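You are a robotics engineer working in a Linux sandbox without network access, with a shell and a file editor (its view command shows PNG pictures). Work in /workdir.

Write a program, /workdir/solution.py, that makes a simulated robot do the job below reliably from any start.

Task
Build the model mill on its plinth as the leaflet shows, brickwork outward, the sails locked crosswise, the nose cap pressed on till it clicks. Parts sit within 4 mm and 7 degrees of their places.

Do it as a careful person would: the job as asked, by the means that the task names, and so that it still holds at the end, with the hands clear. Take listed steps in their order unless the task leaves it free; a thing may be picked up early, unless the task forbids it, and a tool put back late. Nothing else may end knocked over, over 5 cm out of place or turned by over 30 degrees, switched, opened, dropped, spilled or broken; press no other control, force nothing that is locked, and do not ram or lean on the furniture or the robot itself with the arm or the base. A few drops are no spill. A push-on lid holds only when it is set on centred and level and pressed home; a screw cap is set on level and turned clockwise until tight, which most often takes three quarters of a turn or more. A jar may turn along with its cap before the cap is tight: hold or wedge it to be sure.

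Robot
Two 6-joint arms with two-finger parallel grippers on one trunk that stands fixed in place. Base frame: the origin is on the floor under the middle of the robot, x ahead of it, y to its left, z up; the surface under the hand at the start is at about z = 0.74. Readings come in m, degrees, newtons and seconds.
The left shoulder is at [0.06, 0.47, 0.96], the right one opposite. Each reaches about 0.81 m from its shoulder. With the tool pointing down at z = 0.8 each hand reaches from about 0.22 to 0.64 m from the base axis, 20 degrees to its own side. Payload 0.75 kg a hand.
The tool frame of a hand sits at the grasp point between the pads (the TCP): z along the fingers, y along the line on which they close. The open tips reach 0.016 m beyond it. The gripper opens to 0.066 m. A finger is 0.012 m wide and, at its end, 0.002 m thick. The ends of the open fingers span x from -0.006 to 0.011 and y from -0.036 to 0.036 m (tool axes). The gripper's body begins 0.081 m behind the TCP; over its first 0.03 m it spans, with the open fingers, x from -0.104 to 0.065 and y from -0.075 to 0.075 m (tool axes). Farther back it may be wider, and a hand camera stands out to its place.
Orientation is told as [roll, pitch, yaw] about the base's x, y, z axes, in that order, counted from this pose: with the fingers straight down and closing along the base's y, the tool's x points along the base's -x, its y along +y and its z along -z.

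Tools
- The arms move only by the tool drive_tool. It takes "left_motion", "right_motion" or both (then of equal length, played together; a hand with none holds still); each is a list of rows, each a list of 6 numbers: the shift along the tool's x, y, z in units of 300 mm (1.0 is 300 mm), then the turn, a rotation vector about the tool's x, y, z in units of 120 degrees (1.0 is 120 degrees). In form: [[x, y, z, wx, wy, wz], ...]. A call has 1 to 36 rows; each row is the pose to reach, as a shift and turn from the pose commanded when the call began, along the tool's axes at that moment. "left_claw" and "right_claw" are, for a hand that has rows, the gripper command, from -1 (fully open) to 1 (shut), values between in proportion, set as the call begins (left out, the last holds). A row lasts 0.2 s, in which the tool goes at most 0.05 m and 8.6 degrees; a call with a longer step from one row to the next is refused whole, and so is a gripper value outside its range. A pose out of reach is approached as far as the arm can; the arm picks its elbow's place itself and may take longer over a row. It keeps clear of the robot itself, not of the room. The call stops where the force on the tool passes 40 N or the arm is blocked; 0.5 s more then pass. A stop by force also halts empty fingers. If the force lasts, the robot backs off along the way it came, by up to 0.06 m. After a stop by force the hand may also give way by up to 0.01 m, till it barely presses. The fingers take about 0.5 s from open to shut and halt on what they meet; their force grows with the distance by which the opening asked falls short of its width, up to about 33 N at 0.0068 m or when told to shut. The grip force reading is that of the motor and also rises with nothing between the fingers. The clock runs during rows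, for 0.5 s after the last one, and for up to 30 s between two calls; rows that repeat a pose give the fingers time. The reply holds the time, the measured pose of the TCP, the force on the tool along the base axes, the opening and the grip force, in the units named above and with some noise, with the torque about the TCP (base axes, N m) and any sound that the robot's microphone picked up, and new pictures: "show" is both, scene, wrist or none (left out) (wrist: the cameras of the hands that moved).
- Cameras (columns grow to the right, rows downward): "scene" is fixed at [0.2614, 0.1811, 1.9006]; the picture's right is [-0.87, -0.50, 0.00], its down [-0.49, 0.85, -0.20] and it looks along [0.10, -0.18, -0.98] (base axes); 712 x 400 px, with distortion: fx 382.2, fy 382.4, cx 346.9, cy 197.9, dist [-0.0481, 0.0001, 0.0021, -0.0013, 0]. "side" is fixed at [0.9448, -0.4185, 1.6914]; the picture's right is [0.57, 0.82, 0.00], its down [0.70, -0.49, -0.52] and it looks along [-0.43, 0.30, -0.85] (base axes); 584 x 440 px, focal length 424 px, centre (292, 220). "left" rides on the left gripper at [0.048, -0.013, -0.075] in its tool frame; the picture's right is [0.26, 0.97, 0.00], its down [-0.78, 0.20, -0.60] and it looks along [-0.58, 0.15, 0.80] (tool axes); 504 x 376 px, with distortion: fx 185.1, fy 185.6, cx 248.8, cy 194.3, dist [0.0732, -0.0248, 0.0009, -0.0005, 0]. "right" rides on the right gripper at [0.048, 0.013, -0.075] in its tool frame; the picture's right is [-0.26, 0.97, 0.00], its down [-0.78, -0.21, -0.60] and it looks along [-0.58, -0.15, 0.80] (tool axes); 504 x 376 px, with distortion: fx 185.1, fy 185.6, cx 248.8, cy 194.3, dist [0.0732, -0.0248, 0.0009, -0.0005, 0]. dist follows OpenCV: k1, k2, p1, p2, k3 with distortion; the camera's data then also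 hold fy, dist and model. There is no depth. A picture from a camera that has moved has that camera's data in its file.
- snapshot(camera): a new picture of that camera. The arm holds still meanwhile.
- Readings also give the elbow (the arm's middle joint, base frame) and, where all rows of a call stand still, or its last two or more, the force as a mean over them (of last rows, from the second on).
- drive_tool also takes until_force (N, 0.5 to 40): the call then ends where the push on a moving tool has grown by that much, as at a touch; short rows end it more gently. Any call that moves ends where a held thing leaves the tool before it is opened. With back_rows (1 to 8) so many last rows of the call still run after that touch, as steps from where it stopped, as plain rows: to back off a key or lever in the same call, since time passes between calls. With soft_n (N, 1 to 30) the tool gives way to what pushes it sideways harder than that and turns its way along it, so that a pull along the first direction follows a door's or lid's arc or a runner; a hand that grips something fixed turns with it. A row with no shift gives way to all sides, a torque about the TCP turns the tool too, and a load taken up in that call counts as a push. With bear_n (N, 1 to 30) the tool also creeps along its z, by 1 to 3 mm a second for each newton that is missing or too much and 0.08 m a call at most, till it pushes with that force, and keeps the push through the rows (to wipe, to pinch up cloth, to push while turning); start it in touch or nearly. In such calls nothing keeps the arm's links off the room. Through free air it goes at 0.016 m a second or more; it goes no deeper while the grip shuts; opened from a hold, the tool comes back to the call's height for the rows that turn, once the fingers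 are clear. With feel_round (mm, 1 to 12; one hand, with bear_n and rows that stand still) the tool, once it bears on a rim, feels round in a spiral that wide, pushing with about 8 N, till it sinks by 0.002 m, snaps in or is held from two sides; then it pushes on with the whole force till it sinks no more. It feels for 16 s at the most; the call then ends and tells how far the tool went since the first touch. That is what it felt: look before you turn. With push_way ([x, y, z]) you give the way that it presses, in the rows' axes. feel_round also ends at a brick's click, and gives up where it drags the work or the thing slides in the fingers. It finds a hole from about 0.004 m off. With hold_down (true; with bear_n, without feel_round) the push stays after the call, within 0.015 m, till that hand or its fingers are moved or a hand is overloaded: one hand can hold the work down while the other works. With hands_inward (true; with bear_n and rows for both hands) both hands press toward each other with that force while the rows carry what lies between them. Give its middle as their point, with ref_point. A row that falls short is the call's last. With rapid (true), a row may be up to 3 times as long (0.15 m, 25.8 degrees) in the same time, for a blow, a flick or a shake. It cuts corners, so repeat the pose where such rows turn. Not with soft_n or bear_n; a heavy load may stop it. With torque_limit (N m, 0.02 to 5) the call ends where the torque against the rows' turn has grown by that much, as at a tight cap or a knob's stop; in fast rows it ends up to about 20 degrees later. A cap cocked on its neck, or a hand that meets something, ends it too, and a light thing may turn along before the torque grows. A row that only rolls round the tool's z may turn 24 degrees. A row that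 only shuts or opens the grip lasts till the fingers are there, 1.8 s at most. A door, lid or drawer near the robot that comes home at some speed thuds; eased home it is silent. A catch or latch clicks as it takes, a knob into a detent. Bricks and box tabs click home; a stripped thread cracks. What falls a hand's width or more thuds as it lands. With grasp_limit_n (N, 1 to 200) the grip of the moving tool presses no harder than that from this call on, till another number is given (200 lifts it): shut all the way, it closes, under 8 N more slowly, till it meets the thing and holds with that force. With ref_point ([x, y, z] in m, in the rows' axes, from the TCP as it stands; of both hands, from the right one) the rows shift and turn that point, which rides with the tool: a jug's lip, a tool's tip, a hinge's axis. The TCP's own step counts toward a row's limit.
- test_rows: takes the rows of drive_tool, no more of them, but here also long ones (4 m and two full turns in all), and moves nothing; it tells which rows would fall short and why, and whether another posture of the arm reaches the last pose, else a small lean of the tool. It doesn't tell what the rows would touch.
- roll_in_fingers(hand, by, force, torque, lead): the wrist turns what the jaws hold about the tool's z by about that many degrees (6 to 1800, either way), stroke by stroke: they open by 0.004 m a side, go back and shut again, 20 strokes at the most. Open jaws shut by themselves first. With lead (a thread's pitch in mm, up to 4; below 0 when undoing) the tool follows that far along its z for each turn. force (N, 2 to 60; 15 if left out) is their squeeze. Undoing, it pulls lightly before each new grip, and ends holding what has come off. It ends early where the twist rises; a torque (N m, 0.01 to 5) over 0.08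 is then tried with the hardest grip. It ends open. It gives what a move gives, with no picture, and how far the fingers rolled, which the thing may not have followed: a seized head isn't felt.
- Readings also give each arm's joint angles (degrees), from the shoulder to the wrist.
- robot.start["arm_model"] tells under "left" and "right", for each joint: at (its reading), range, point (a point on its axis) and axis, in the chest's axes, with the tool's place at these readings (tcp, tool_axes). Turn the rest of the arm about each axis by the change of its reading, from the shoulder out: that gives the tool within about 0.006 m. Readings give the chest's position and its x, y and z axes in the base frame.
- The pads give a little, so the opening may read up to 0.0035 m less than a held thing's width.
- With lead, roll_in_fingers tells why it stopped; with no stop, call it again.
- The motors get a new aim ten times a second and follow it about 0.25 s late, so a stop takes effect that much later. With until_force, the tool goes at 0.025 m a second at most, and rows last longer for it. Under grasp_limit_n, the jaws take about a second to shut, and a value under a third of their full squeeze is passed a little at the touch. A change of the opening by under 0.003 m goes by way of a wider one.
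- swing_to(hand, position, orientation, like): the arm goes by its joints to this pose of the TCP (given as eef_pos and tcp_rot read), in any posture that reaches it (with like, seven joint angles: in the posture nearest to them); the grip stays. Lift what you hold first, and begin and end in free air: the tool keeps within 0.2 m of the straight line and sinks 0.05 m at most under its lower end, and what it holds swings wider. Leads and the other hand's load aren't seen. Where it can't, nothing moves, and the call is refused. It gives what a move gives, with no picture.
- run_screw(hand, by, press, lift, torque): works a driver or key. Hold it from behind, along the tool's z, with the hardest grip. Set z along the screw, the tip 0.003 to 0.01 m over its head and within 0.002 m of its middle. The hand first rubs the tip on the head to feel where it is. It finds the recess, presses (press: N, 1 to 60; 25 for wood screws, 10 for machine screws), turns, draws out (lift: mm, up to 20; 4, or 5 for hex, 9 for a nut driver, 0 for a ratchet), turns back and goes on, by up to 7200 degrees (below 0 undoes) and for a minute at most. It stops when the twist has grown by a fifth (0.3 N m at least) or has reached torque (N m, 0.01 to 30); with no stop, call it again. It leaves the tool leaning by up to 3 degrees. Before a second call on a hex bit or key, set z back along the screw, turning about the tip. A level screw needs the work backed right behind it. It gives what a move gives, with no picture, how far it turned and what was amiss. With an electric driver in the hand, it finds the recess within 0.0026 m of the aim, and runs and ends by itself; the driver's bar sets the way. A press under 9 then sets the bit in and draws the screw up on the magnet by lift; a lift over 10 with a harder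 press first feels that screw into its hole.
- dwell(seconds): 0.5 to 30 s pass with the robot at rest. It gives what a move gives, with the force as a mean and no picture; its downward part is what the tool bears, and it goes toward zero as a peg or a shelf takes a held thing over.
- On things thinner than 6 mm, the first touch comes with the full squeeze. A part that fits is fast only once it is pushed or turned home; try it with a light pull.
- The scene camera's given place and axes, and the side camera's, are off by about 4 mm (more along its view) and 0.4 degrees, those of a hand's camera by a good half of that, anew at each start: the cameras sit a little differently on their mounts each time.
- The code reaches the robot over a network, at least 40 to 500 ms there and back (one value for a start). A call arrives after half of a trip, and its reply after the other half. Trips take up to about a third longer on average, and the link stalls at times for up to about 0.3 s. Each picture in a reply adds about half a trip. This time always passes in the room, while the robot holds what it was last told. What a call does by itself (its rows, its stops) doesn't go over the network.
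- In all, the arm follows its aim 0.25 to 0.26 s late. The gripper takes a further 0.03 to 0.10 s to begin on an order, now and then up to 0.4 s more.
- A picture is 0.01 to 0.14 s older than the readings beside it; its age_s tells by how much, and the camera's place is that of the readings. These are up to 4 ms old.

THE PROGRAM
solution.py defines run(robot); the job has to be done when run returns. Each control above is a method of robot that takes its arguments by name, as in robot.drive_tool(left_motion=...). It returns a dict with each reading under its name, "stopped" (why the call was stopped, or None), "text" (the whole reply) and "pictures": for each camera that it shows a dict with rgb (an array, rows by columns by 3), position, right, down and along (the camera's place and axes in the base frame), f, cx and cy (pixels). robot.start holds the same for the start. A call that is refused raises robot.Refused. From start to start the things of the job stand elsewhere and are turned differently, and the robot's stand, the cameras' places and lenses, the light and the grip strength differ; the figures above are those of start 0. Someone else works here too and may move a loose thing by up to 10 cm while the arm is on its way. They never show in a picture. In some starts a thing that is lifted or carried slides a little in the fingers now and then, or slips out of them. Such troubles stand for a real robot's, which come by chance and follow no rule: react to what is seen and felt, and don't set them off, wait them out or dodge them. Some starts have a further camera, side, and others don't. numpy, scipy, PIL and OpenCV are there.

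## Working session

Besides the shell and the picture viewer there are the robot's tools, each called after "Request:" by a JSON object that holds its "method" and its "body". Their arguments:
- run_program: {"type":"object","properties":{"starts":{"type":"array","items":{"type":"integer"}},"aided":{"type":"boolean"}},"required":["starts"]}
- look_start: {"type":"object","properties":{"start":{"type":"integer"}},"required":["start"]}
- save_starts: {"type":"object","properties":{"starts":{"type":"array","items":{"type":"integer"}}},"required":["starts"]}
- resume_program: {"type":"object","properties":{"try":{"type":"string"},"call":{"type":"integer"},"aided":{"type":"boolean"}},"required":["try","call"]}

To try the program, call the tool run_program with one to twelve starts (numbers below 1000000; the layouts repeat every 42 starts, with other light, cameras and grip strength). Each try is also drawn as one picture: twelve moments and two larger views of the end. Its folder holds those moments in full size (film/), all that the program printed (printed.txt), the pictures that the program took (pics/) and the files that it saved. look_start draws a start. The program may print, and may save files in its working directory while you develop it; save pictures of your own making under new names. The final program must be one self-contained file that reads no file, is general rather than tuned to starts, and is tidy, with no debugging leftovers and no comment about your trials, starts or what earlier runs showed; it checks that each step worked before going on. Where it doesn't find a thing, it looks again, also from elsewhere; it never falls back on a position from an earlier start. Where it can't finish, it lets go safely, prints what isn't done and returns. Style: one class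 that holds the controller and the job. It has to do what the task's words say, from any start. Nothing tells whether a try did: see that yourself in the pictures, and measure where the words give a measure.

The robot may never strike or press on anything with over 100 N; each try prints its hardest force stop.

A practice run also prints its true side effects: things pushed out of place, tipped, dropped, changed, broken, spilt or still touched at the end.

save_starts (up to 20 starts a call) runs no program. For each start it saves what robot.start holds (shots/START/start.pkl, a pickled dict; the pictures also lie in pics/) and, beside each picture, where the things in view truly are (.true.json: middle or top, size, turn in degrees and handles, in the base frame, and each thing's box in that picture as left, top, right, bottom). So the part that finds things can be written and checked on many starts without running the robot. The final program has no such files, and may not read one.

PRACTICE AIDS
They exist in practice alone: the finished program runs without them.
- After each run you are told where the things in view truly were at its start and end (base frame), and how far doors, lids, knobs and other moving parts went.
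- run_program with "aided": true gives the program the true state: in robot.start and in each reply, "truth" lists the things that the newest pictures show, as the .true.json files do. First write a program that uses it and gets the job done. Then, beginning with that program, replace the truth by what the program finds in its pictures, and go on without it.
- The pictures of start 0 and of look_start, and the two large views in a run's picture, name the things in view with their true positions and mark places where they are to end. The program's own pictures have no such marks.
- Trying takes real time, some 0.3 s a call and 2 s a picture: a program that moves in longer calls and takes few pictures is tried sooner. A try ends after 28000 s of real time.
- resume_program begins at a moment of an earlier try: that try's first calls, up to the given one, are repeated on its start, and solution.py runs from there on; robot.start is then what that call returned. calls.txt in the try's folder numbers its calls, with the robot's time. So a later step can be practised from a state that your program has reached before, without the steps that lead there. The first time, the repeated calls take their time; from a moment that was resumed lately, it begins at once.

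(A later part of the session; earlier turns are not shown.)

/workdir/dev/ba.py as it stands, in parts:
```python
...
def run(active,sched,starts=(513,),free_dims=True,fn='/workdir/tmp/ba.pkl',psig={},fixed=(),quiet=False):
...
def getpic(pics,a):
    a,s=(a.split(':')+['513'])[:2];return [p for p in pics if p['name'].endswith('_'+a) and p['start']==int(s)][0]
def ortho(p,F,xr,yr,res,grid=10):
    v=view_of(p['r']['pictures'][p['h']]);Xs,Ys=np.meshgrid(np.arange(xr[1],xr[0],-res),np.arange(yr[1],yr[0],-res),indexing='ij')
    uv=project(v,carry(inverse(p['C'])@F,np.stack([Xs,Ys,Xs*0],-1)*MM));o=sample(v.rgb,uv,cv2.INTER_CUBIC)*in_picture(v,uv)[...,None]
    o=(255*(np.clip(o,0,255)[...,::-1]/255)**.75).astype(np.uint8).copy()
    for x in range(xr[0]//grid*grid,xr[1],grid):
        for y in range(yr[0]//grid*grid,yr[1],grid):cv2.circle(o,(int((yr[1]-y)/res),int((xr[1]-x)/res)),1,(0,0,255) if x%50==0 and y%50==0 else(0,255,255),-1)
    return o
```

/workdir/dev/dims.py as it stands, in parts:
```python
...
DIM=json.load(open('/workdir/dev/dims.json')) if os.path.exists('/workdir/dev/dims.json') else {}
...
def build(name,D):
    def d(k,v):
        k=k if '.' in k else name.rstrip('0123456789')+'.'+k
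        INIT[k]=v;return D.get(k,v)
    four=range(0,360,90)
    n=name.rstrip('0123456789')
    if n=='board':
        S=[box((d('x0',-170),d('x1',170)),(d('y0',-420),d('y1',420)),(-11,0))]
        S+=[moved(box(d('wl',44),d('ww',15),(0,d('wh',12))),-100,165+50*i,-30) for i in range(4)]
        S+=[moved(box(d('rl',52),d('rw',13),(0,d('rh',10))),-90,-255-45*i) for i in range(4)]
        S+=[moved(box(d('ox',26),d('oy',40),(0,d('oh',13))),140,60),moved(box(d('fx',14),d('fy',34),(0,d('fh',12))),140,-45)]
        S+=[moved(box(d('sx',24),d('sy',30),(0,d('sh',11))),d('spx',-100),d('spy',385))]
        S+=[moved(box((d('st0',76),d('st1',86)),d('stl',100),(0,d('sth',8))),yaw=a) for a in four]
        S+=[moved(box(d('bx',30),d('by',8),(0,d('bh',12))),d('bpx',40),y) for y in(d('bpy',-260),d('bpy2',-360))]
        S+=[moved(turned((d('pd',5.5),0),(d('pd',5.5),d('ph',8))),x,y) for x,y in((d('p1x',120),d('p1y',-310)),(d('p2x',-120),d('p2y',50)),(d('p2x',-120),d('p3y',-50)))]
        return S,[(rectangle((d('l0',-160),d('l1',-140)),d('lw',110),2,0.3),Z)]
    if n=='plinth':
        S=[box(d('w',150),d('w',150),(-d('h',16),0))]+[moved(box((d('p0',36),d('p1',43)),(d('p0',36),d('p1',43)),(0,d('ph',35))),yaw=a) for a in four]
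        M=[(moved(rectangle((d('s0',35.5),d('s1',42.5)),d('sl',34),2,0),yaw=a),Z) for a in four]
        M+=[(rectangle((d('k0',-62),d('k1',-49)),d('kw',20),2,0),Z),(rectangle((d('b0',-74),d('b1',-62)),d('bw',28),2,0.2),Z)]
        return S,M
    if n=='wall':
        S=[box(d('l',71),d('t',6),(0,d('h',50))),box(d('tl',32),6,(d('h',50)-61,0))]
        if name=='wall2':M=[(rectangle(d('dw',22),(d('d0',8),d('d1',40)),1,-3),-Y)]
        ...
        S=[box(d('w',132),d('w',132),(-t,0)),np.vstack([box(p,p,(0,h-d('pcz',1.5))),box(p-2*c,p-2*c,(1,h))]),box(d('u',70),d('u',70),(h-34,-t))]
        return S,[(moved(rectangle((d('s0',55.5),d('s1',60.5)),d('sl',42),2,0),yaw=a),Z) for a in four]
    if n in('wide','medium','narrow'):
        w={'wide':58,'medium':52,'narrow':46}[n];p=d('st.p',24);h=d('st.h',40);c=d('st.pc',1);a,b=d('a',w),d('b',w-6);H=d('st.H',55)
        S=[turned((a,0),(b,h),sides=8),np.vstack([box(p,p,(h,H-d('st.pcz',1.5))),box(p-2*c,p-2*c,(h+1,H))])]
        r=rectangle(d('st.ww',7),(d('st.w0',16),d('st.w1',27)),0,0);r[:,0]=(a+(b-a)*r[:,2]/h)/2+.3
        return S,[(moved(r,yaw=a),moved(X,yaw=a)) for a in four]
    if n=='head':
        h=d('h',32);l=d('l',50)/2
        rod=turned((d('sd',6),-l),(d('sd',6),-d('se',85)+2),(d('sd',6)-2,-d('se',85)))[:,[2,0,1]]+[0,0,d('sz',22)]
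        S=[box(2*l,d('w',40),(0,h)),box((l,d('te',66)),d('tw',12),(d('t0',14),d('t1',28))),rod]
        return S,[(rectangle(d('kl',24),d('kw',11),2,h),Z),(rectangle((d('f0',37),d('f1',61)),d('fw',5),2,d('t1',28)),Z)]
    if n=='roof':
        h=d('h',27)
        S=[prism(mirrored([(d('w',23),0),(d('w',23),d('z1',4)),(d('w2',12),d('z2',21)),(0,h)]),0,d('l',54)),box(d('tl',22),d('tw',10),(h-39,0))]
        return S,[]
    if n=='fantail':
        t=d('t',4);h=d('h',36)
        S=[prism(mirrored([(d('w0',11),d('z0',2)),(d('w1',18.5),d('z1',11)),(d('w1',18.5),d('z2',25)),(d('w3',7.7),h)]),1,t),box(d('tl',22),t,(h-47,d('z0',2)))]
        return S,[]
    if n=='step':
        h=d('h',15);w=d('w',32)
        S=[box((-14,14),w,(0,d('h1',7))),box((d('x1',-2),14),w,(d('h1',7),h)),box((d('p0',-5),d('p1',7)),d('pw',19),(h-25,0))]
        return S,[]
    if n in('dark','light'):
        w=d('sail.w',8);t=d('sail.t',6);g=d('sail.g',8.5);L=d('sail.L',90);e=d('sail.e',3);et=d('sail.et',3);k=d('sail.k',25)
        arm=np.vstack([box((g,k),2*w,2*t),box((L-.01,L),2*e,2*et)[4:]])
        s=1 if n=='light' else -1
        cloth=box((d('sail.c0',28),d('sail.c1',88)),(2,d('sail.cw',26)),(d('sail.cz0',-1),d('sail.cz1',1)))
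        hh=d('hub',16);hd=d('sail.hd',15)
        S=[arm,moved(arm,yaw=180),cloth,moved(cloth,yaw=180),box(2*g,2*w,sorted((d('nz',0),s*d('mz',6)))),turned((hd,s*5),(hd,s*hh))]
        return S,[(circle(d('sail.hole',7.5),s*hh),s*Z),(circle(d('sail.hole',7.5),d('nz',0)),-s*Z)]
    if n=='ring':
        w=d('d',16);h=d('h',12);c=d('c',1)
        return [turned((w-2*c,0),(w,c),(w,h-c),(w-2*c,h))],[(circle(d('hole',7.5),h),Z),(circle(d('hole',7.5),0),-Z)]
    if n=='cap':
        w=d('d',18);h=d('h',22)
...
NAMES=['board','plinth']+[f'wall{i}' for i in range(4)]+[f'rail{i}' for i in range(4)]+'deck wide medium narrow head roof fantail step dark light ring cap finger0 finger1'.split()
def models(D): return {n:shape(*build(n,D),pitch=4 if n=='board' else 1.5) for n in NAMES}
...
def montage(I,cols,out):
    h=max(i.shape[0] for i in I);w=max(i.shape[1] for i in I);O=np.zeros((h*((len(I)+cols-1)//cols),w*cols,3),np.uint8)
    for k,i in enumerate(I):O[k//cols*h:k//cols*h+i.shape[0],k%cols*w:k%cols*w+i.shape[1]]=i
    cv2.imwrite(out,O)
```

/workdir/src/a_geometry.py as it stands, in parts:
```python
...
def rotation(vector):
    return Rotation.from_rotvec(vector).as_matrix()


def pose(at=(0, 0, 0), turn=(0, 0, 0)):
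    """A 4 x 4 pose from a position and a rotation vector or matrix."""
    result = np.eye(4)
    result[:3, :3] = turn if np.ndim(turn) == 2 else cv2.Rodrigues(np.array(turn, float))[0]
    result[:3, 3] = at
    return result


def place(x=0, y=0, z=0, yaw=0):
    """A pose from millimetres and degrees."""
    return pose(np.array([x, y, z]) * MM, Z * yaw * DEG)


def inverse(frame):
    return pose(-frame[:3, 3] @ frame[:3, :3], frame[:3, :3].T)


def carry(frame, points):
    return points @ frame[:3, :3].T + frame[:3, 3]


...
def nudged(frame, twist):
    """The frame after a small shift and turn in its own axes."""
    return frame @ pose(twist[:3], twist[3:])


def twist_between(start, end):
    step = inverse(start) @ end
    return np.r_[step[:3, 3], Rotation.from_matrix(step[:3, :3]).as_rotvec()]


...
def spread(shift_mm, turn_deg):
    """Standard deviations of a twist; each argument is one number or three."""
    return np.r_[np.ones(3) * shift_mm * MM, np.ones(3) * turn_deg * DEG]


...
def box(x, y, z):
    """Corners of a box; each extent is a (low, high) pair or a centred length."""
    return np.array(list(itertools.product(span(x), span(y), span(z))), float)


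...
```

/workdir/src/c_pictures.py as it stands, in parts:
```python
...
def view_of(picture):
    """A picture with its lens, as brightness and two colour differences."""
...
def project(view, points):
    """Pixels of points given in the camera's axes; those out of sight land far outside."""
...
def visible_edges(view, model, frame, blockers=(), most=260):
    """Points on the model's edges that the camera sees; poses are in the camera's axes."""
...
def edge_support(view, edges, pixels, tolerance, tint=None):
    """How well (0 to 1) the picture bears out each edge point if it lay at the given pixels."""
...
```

View /workdir/tmp/a.png

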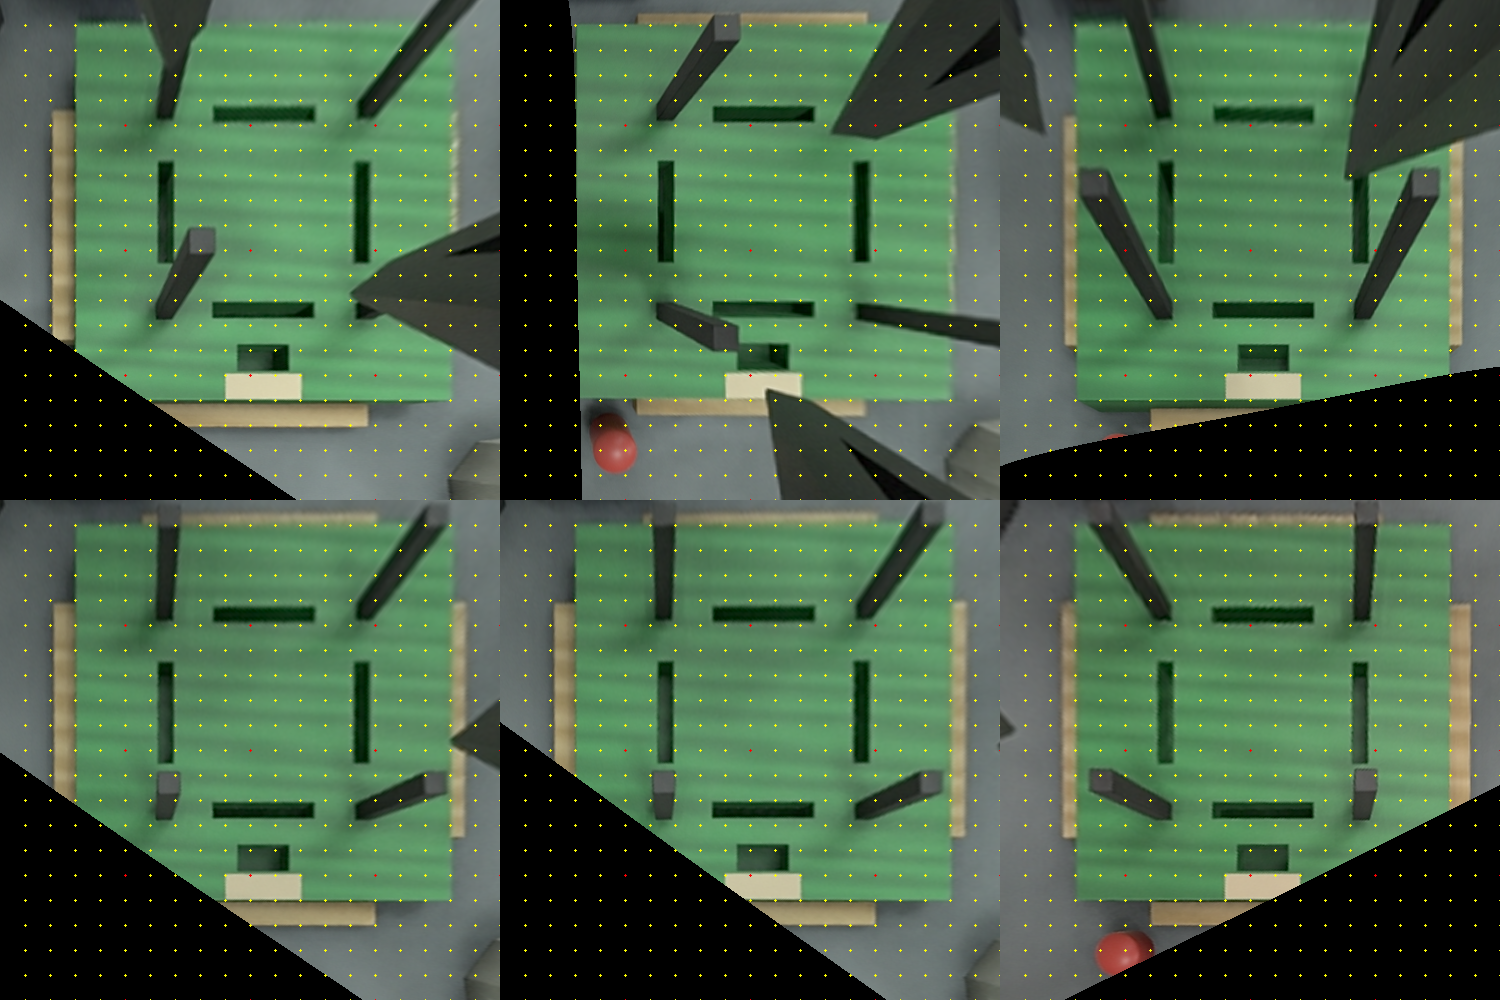

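```bash
cd /workdir/dev; export OMP_NUM_THREADS=1; cat > ../tmp/t.py <<'E'
import sys;sys.path.insert(0,'/workdir/dev')
from ba import *
fn='/workdir/tmp/ba.pkl';pics,P,MT=pickle.load(open(fn,'rb'))
P['plinth']=place(435,-5,767);P['head']=place(469,-150,751);P['cap']=place(343,45,751);pickle.dump((pics,P,MT),open(fn,'wb'))
DIM.update({'plinth.sl':40.5,'plinth.s0':35.8,'plinth.s1':42.2,'plinth.p1':42,'plinth.k0':-63,'plinth.k1':-53,'plinth.b0':-74.5,'plinth.b1':-64.5,'plinth.bw':30,'plinth.ph':40})
for k in list(DIM):
    if k.startswith('finger') or k in('rail.b','rail.u'):del DIM[k]
run([n for n in NAMES if n not in('board','dark','light','ring','cap','finger0','finger1')],[(8,3),(6,2),(6,2),(4,1.5),(4,1),(3,.8)],psig={'plinth':spread(1,.3),'head':spread([3,.2,.1],.1)},quiet=True)
pics,P,MT=pickle.load(open(fn,'rb'))
def mos(F,xr,yr,res,grid=10):
    I=np.array([ortho(p,F,xr,yr,res,grid) for p in pics if p['start']==513 and not p['name'].startswith('step')]).astype(np.float32);I[I.max(-1)<95]=np.nan
    return np.nan_to_num(np.nanmedian(I,0)).astype(np.uint8)
a=mos(place(420,0,751),(-190,190),(-440,440),.6,50)
montage([ortho(getpic(pics,a),P[k]@place(z=z,yaw=90),(-40,40),(-100,100),.273) for a,k,z in(('r74','light',0),('r77','light',0),('r79','dark',0),('r82','dark',0),('r58','head',32),('r59','head',32))],2,'../tmp/a.png')
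b=cv2.imread('../tmp/a.png');cv2.imwrite('../tmp/a.png',np.vstack([a[:,:1466],b[:,:1466]]))
E
python3 ../tmp/t.py 2>&1 | grep -v -i warn
```

```text
  return np.nan_to_num(np.nanmedian(I,0)).astype(np.uint8)
plinth:0.80/0.36 wall0:0.84/0.33 wall1:0.83/0.34 wall2:0.82/0.34 wall3:0.84/0.30 rail0:0.76/0.41 rail1:0.77/0.40 rail2:0.79/0.37 rail3:0.81/0.36 deck:0.84/0.29 wide:0.83/0.32 medium:0.83/0.33 narrow:0.80/0.40 head:0.76/0.42 roof:0.80/0.33 fantail:0.81/0.42 step:0.80/0.36
plinth [435.1  -5.  767.4] [-0.1 -0.2 -0. ]
head [ 465.4 -150.   751.2] [-0.  -0.1 -0.1]
```

View /workdir/tmp/a.png

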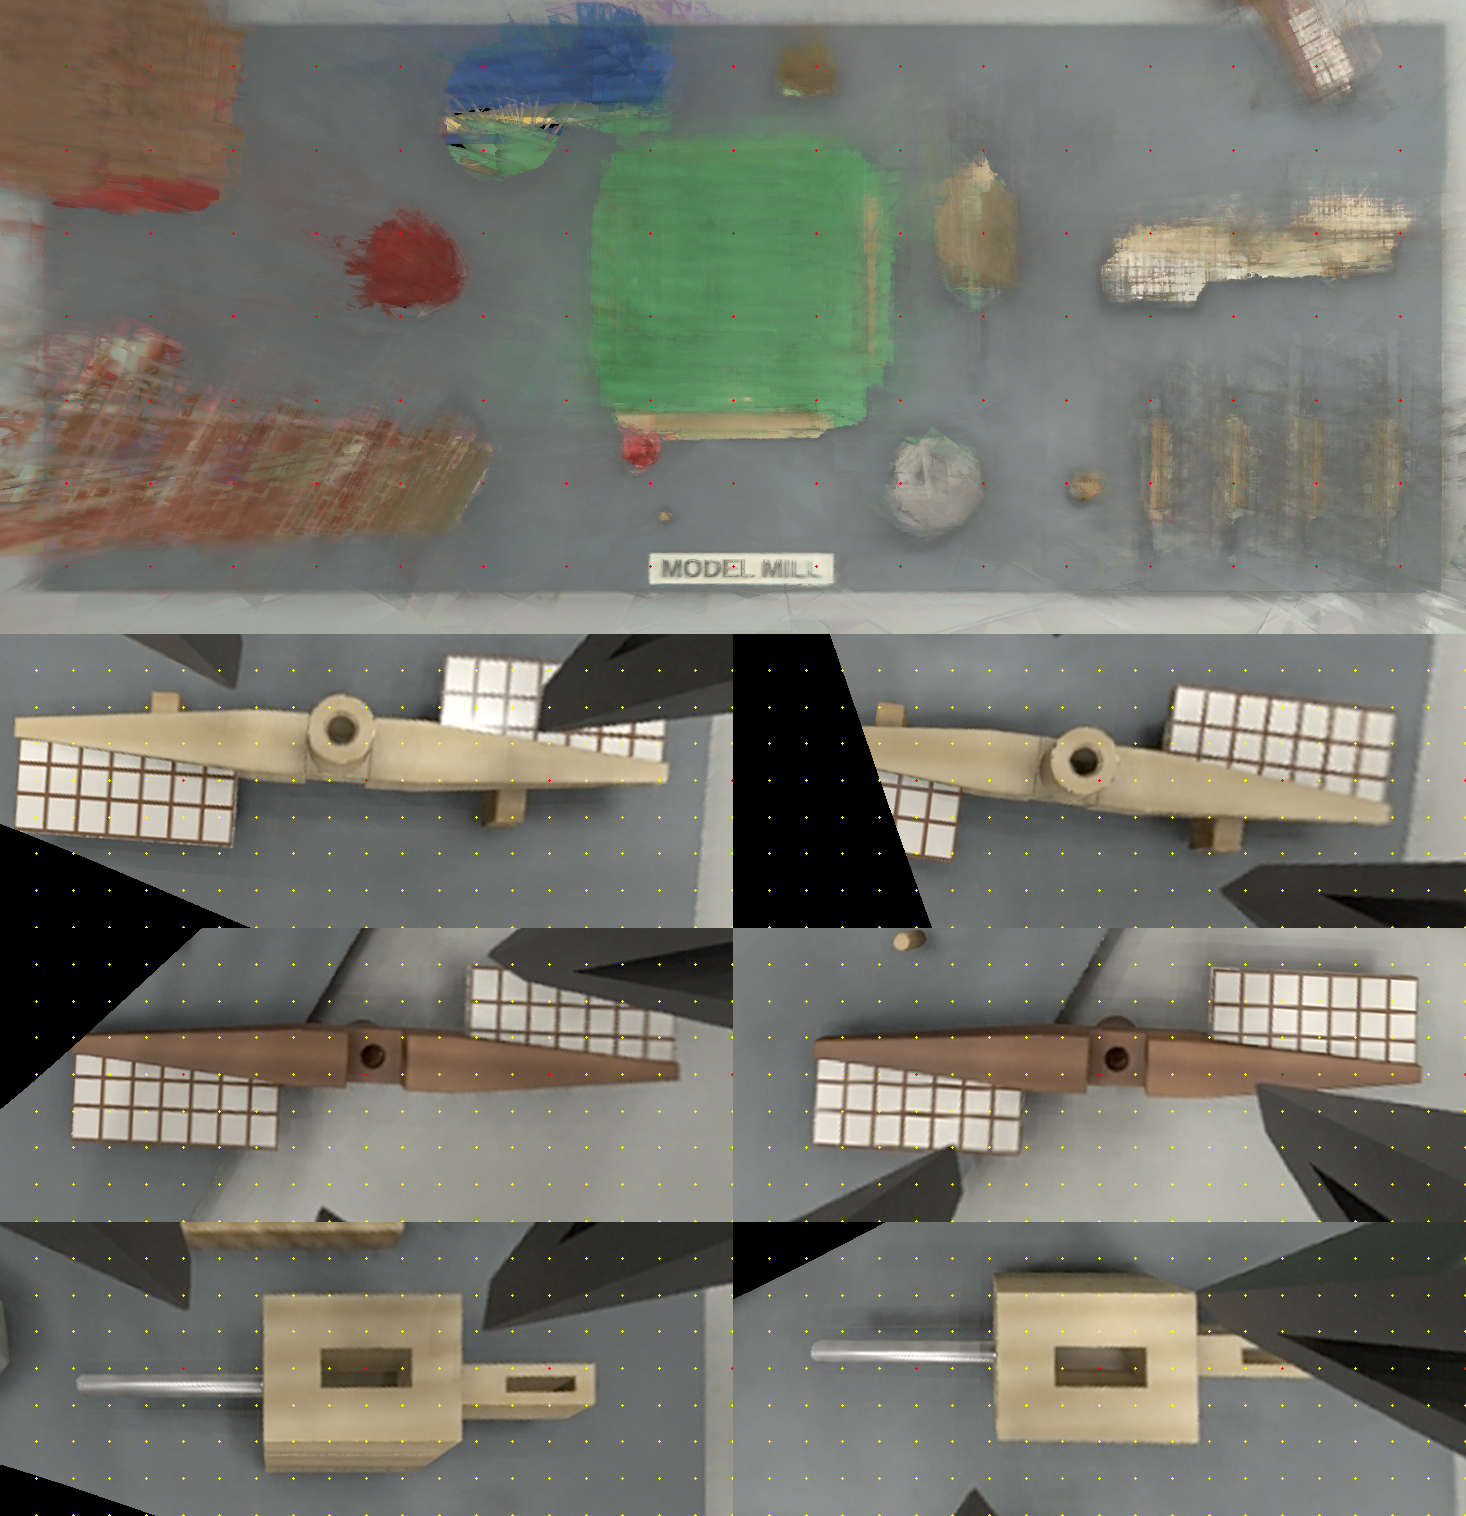

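```bash
cd /workdir/dev; export OMP_NUM_THREADS=1; python3 - <<'E'
s=open('dims.py').read()
s=s.replace("-100,165+50*i,-30)","-105,170+50*i,-30)").replace("-90,-255-45*i)","-95,-250-45*i)").replace(",140,60)",",135,65)").replace(",140,-45)",",135,-40)")
s=s.replace("d('spx',-100),d('spy',385)","d('spx',-105),d('spy',390)").replace("d('sth',8))),yaw=a)","d('sth',8))),10,yaw=a)").replace("d('stl',100)","d('stl',100)")
s=s.replace("d('bpx',40)","d('bpx',35)").replace("d('bpy',-260),d('bpy2',-360)","d('bpy',-260),d('bpy2',-360)")
s=s.replace("((d('p1x',120),d('p1y',-310)),(d('p2x',-120),d('p2y',50)),(d('p2x',-120),d('p3y',-50)))","((d('p1x',122),d('p1y',-308)),(d('p2x',-125),d('p2y',45)))")
s=s.replace("d('l0',-160),d('l1',-140)","d('l0',-165),d('l1',-147)")
s=s.replace("l=d('l',50)/2","l=d('x0',28)").replace("box(2*l,d('w',40),(0,h)),box((l,d('te',66))","box((-l,d('x1',26)),d('w',40),(0,h)),box((d('x1',26),d('te',66))")
s=s.replace("d('sail.L',90)","d('sail.L',85)").replace("d('sail.c0',28),d('sail.c1',88)","d('sail.c0',27),d('sail.c1',84.5)")
open('dims.py','w').write(s)
E
cat >> ba.py <<'E'
def coarse(sel,names,off=None,sig0=spread(3,1)):
    fn='/workdir/tmp/ba.pkl';pics,P,MT=pickle.load(open(fn,'rb'));M=models(DIM);rng=np.random.default_rng(0)
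    off={k:np.median([twist_between(p['C0'],p['C']) for p in pics if (p['start'],p['h'])==k],0) for k in MT}
    for p in pics:
        if not sel(p):continue
        h=p['h'];v=view_of(p['r']['pictures'][h]);g=p['r'][h+'_finger_gap']/2;m=inverse(MT[p['start'],h]);C=nudged(p['C0'],off[p['start'],h])
        F=[(M['finger0'],m@pose(Y*g)),(M['finger1'],m@pose(-Y*g))];sig=np.diag(sig0**2)
        sc=[(M[k],inverse(C)@P[k]) for k in names]
        E=[visible_edges(v,m,f,sc[:i]+sc[i+1:]+F,most=120) for i,(m,f) in enumerate(sc)]
        pts=np.vstack([carry(f,e.points) for e,(m,f) in zip(E,sc)]);e=Record(normals=np.vstack([e.normals for e in E]));m=np.zeros(6)
        for tol,n in((6,1000),(5,400),(4,400),(3,400),(2,400),(2,400),(2,400)):
            tw=rng.multivariate_normal(m,sig,n);tw[0]=m
            s=edge_support(v,e,project(v,(pts[None]-tw[:,None,:3])@rotation(tw[:,3:])),tol).mean(1)
            b=np.argsort(-s)[:25];m=tw[b[0]];sig=np.cov(tw[b].T)
        p['C']=nudged(C,m)
    pickle.dump((pics,P,MT),open(fn,'wb'))
E
cat > ../tmp/t.py <<'E'
import sys;sys.path.insert(0,'/workdir/dev')
from ba import *
fn='/workdir/tmp/ba.pkl';pics,P,MT=pickle.load(open(fn,'rb'))
P['board']=place(425,-5,751);P['head']=place(465,-150,751);P['cap']=place(339,56,751);P['ring']=place(318,-212,751);P['plinth']=place(435,-5,767.4);pickle.dump((pics,P,MT),open(fn,'wb'))
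DIM.update({'head.se':86,'head.te':67,'head.f0':41,'head.f1':61,'head.t1':24,'head.t0':12,'head.sz':20})
N=[n for n in NAMES if n not in('dark','light','finger0','finger1')]
coarse(lambda p:p['name'].startswith('sail'),N)
run(N,[(8,3),(6,2),(6,2),(4,1.5),(4,1),(3,.8)],psig={'plinth':spread(1,.1),'head':spread([3,.2,.1],.1),'ring':spread([2,2,.1],.1),'cap':spread([2,2,.1],.1)},quiet=True)
pics,P,MT=pickle.load(open(fn,'rb'))
montage([ortho(getpic(pics,a),P[k]@place(z=z,yaw=90),(-35,35),(-100,100),.273) for a,k,z in(('r74','light',0),('r77','light',0),('r75','light',0),('r76','light',0),('r79','dark',0),('r82','dark',0),('r80','dark',0),('r81','dark',0))],2,'../tmp/a.png')
E
python3 ../tmp/t.py 2>&1 | grep -v -i warn
```

```text
board:0.80/0.33 plinth:0.82/0.27 wall0:0.84/0.33 wall1:0.83/0.33 wall2:0.83/0.34 wall3:0.83/0.30 rail0:0.75/0.41 rail1:0.76/0.39 rail2:0.78/0.37 rail3:0.78/0.37 deck:0.84/0.28 wide:0.83/0.30 medium:0.83/0.31 narrow:0.80/0.40 head:0.82/0.31 roof:0.80/0.32 fantail:0.81/0.42 step:0.80/0.35 ring:0.83/0.45 cap:0.65/0.53
plinth [435.   -5.  767.3] [-0.1 -0.1 -0. ]
head [ 465.2 -150.   751.3] [-0.  -0.1  0. ]
ring [ 317.  -209.9  751.1] [ 0. -0.  0.]
cap [338.1  53.9 751. ] [ 0. -0. -0.]
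```

View /workdir/tmp/a.png

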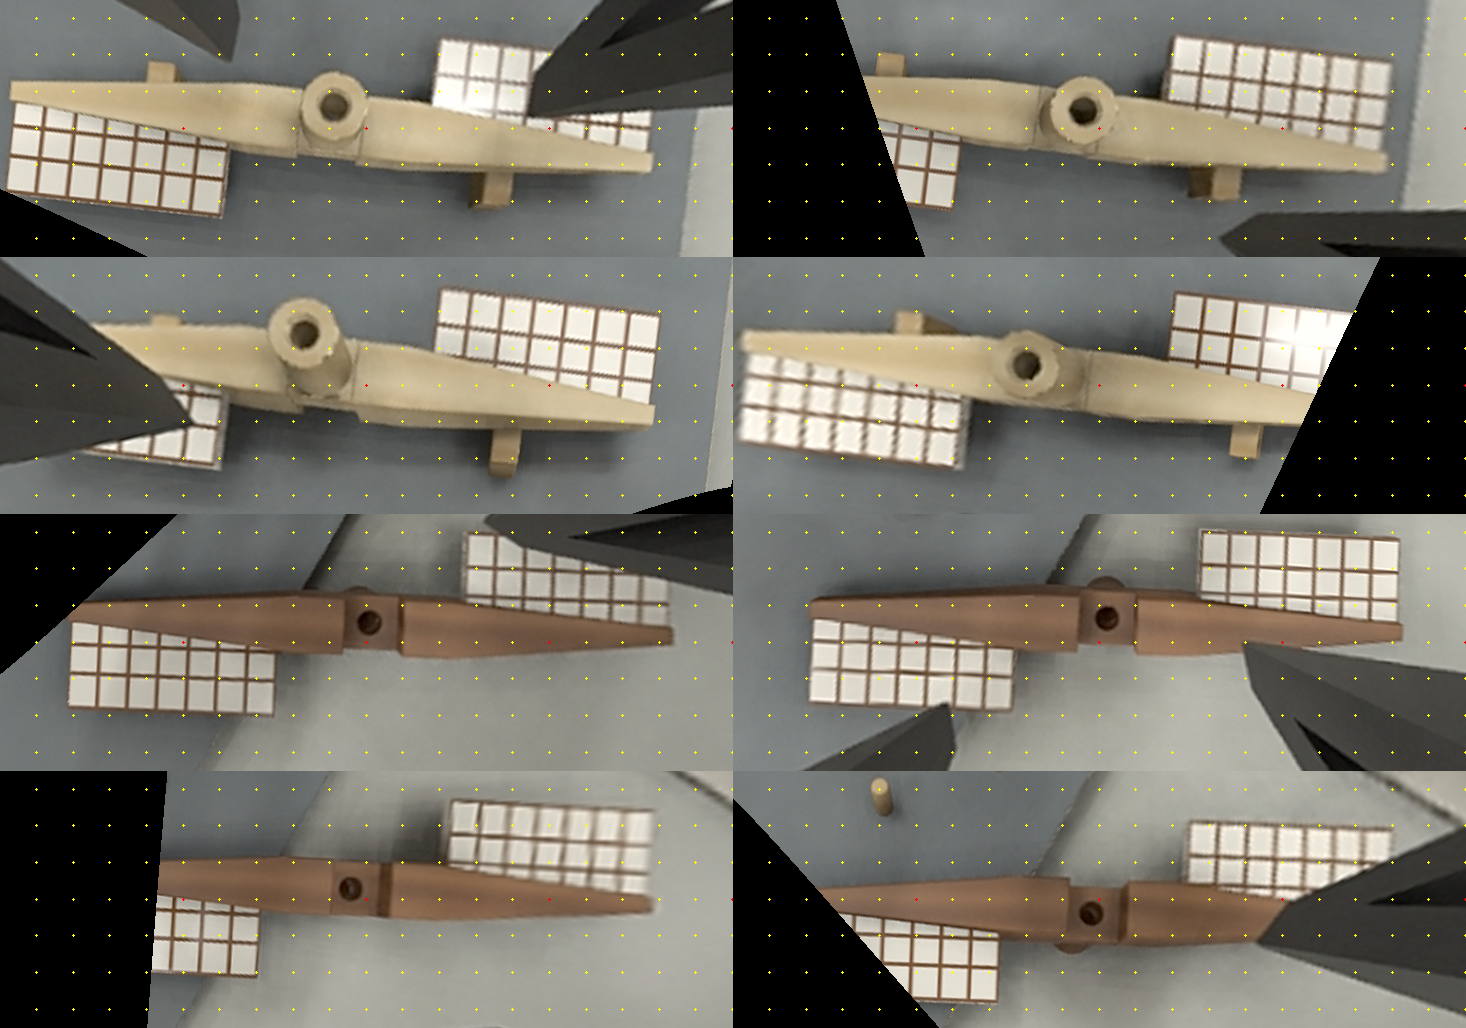

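```bash
cd /workdir; ls -la . src dev tmp runs | head -150
```

```text
.:
total 44
drwxr-xr-x  9 agent agent 4096 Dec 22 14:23 .
drwxr-xr-x 22 root  root  4096 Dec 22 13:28 ..
drwxr-xr-x  3 agent agent 4096 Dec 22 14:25 dev
drwxr-xr-x  2 agent agent 4096 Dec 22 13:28 pics
drwxr-xr-x 12 agent agent 4096 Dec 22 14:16 runs
drwxr-xr-x 58 agent agent 4096 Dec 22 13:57 shots
-rw-r--r--  1 agent agent 1340 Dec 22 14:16 solution.py
drwxr-xr-x  2 agent agent 4096 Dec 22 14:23 src
drwxr-xr-x  3 agent agent 4096 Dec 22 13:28 start0
drwxr-xr-x  5 agent agent 4096 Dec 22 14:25 tmp

dev:
total 64
drwxr-xr-x 3 agent agent 4096 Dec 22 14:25 .
drwxr-xr-x 9 agent agent 4096 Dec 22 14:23 ..
drwxr-xr-x 2 agent agent 4096 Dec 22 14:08 __pycache__
-rw-r--r-- 1 agent agent 3729 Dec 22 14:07 arm.py
-rw-r--r-- 1 agent agent 5746 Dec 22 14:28 ba.py
-rw-r--r-- 1 agent agent 2413 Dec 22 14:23 ba0.py
-rwxr-xr-x 1 agent agent  679 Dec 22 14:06 c.py
-rw-r--r-- 1 agent agent 3490 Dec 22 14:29 dims.json
-rw-r--r-- 1 agent agent 6995 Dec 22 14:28 dims.py
-rw-r--r-- 1 agent agent  298 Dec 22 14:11 dump.py
-rw-r--r-- 1 agent agent 3442 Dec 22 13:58 expl.py
-rw-r--r-- 1 agent agent 2854 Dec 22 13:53 kin.py
-rwxr-xr-x 1 agent agent  671 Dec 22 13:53 m.py
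-rw-r--r-- 1 agent agent  586 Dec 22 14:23 show.py

runs:
total 48
drwxr-xr-x 12 agent agent 4096 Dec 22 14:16 .
drwxr-xr-x  9 agent agent 4096 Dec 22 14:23 ..
drwxr-xr-x  3 agent agent 4096 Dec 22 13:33 002_start1
drwxr-xr-x  4 agent agent 4096 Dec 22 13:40 005_start9
drwxr-xr-x  4 agent agent 4096 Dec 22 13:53 006_start9
drwxr-xr-x  4 agent agent 4096 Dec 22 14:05 008_start513
drwxr-xr-x  4 agent agent 4096 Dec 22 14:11 009_start177
drwxr-xr-x  4 agent agent 4096 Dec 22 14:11 009_start345
drwxr-xr-x  4 agent agent 4096 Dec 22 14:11 009_start471
drwxr-xr-x  4 agent agent 4096 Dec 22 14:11 009_start513
drwxr-xr-x  4 agent agent 4096 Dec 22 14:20 010_start2
drwxr-xr-x  4 agent agent 4096 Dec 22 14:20 010_start513

src:
total 24
drwxr-xr-x 2 agent agent 4096 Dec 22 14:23 .
drwxr-xr-x 9 agent agent 4096 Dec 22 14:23 ..
-rw-r--r-- 1 agent agent 8166 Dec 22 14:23 a_geometry.py
-rw-r--r-- 1 agent agent 7230 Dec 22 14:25 c_pictures.py

tmp:
total 144568
drwxr-xr-x 5 agent agent      4096 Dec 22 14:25 .
drwxr-xr-x 9 agent agent      4096 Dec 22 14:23 ..
-rw-r--r-- 1 agent agent   1472514 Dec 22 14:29 a.png
-rw-r--r-- 1 agent agent       470 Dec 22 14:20 an.py
-rw-r--r-- 1 agent agent   1172169 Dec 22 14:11 b.png
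-rw-r--r-- 1 agent agent 126841779 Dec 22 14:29 ba.pkl
-rw-r--r-- 1 agent agent       743 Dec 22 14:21 f.py
-rw-r--r-- 1 agent agent       584 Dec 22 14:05 l.py
-rw-r--r-- 1 agent agent   2426634 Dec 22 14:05 l0.png
-rw-r--r-- 1 agent agent   2536795 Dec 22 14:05 l1.png
-rw-r--r-- 1 agent agent       416 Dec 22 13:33 lst.py
-rw-r--r-- 1 agent agent   2498750 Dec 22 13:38 o0.png
-rw-r--r-- 1 agent agent   2399714 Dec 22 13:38 o1.png
-rw-r--r-- 1 agent agent   2469622 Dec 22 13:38 o2.png
-rw-r--r-- 1 agent agent   2383893 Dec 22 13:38 o3.png
-rw-r--r-- 1 agent agent   2519966 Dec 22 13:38 o4.png
-rw-r--r-- 1 agent agent   1239765 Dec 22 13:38 o5.png
-rw-r--r-- 1 agent agent      1804 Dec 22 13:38 ortho.py
-rw-r--r-- 1 agent agent       608 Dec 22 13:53 sharp.py
-rw-r--r-- 1 agent agent       991 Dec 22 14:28 t.py
drwxr-xr-x 2 agent agent      4096 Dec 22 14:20 u
drwxr-xr-x 2 agent agent      4096 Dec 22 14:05 v
drwxr-xr-x 2 agent agent      4096 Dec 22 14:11 w
```

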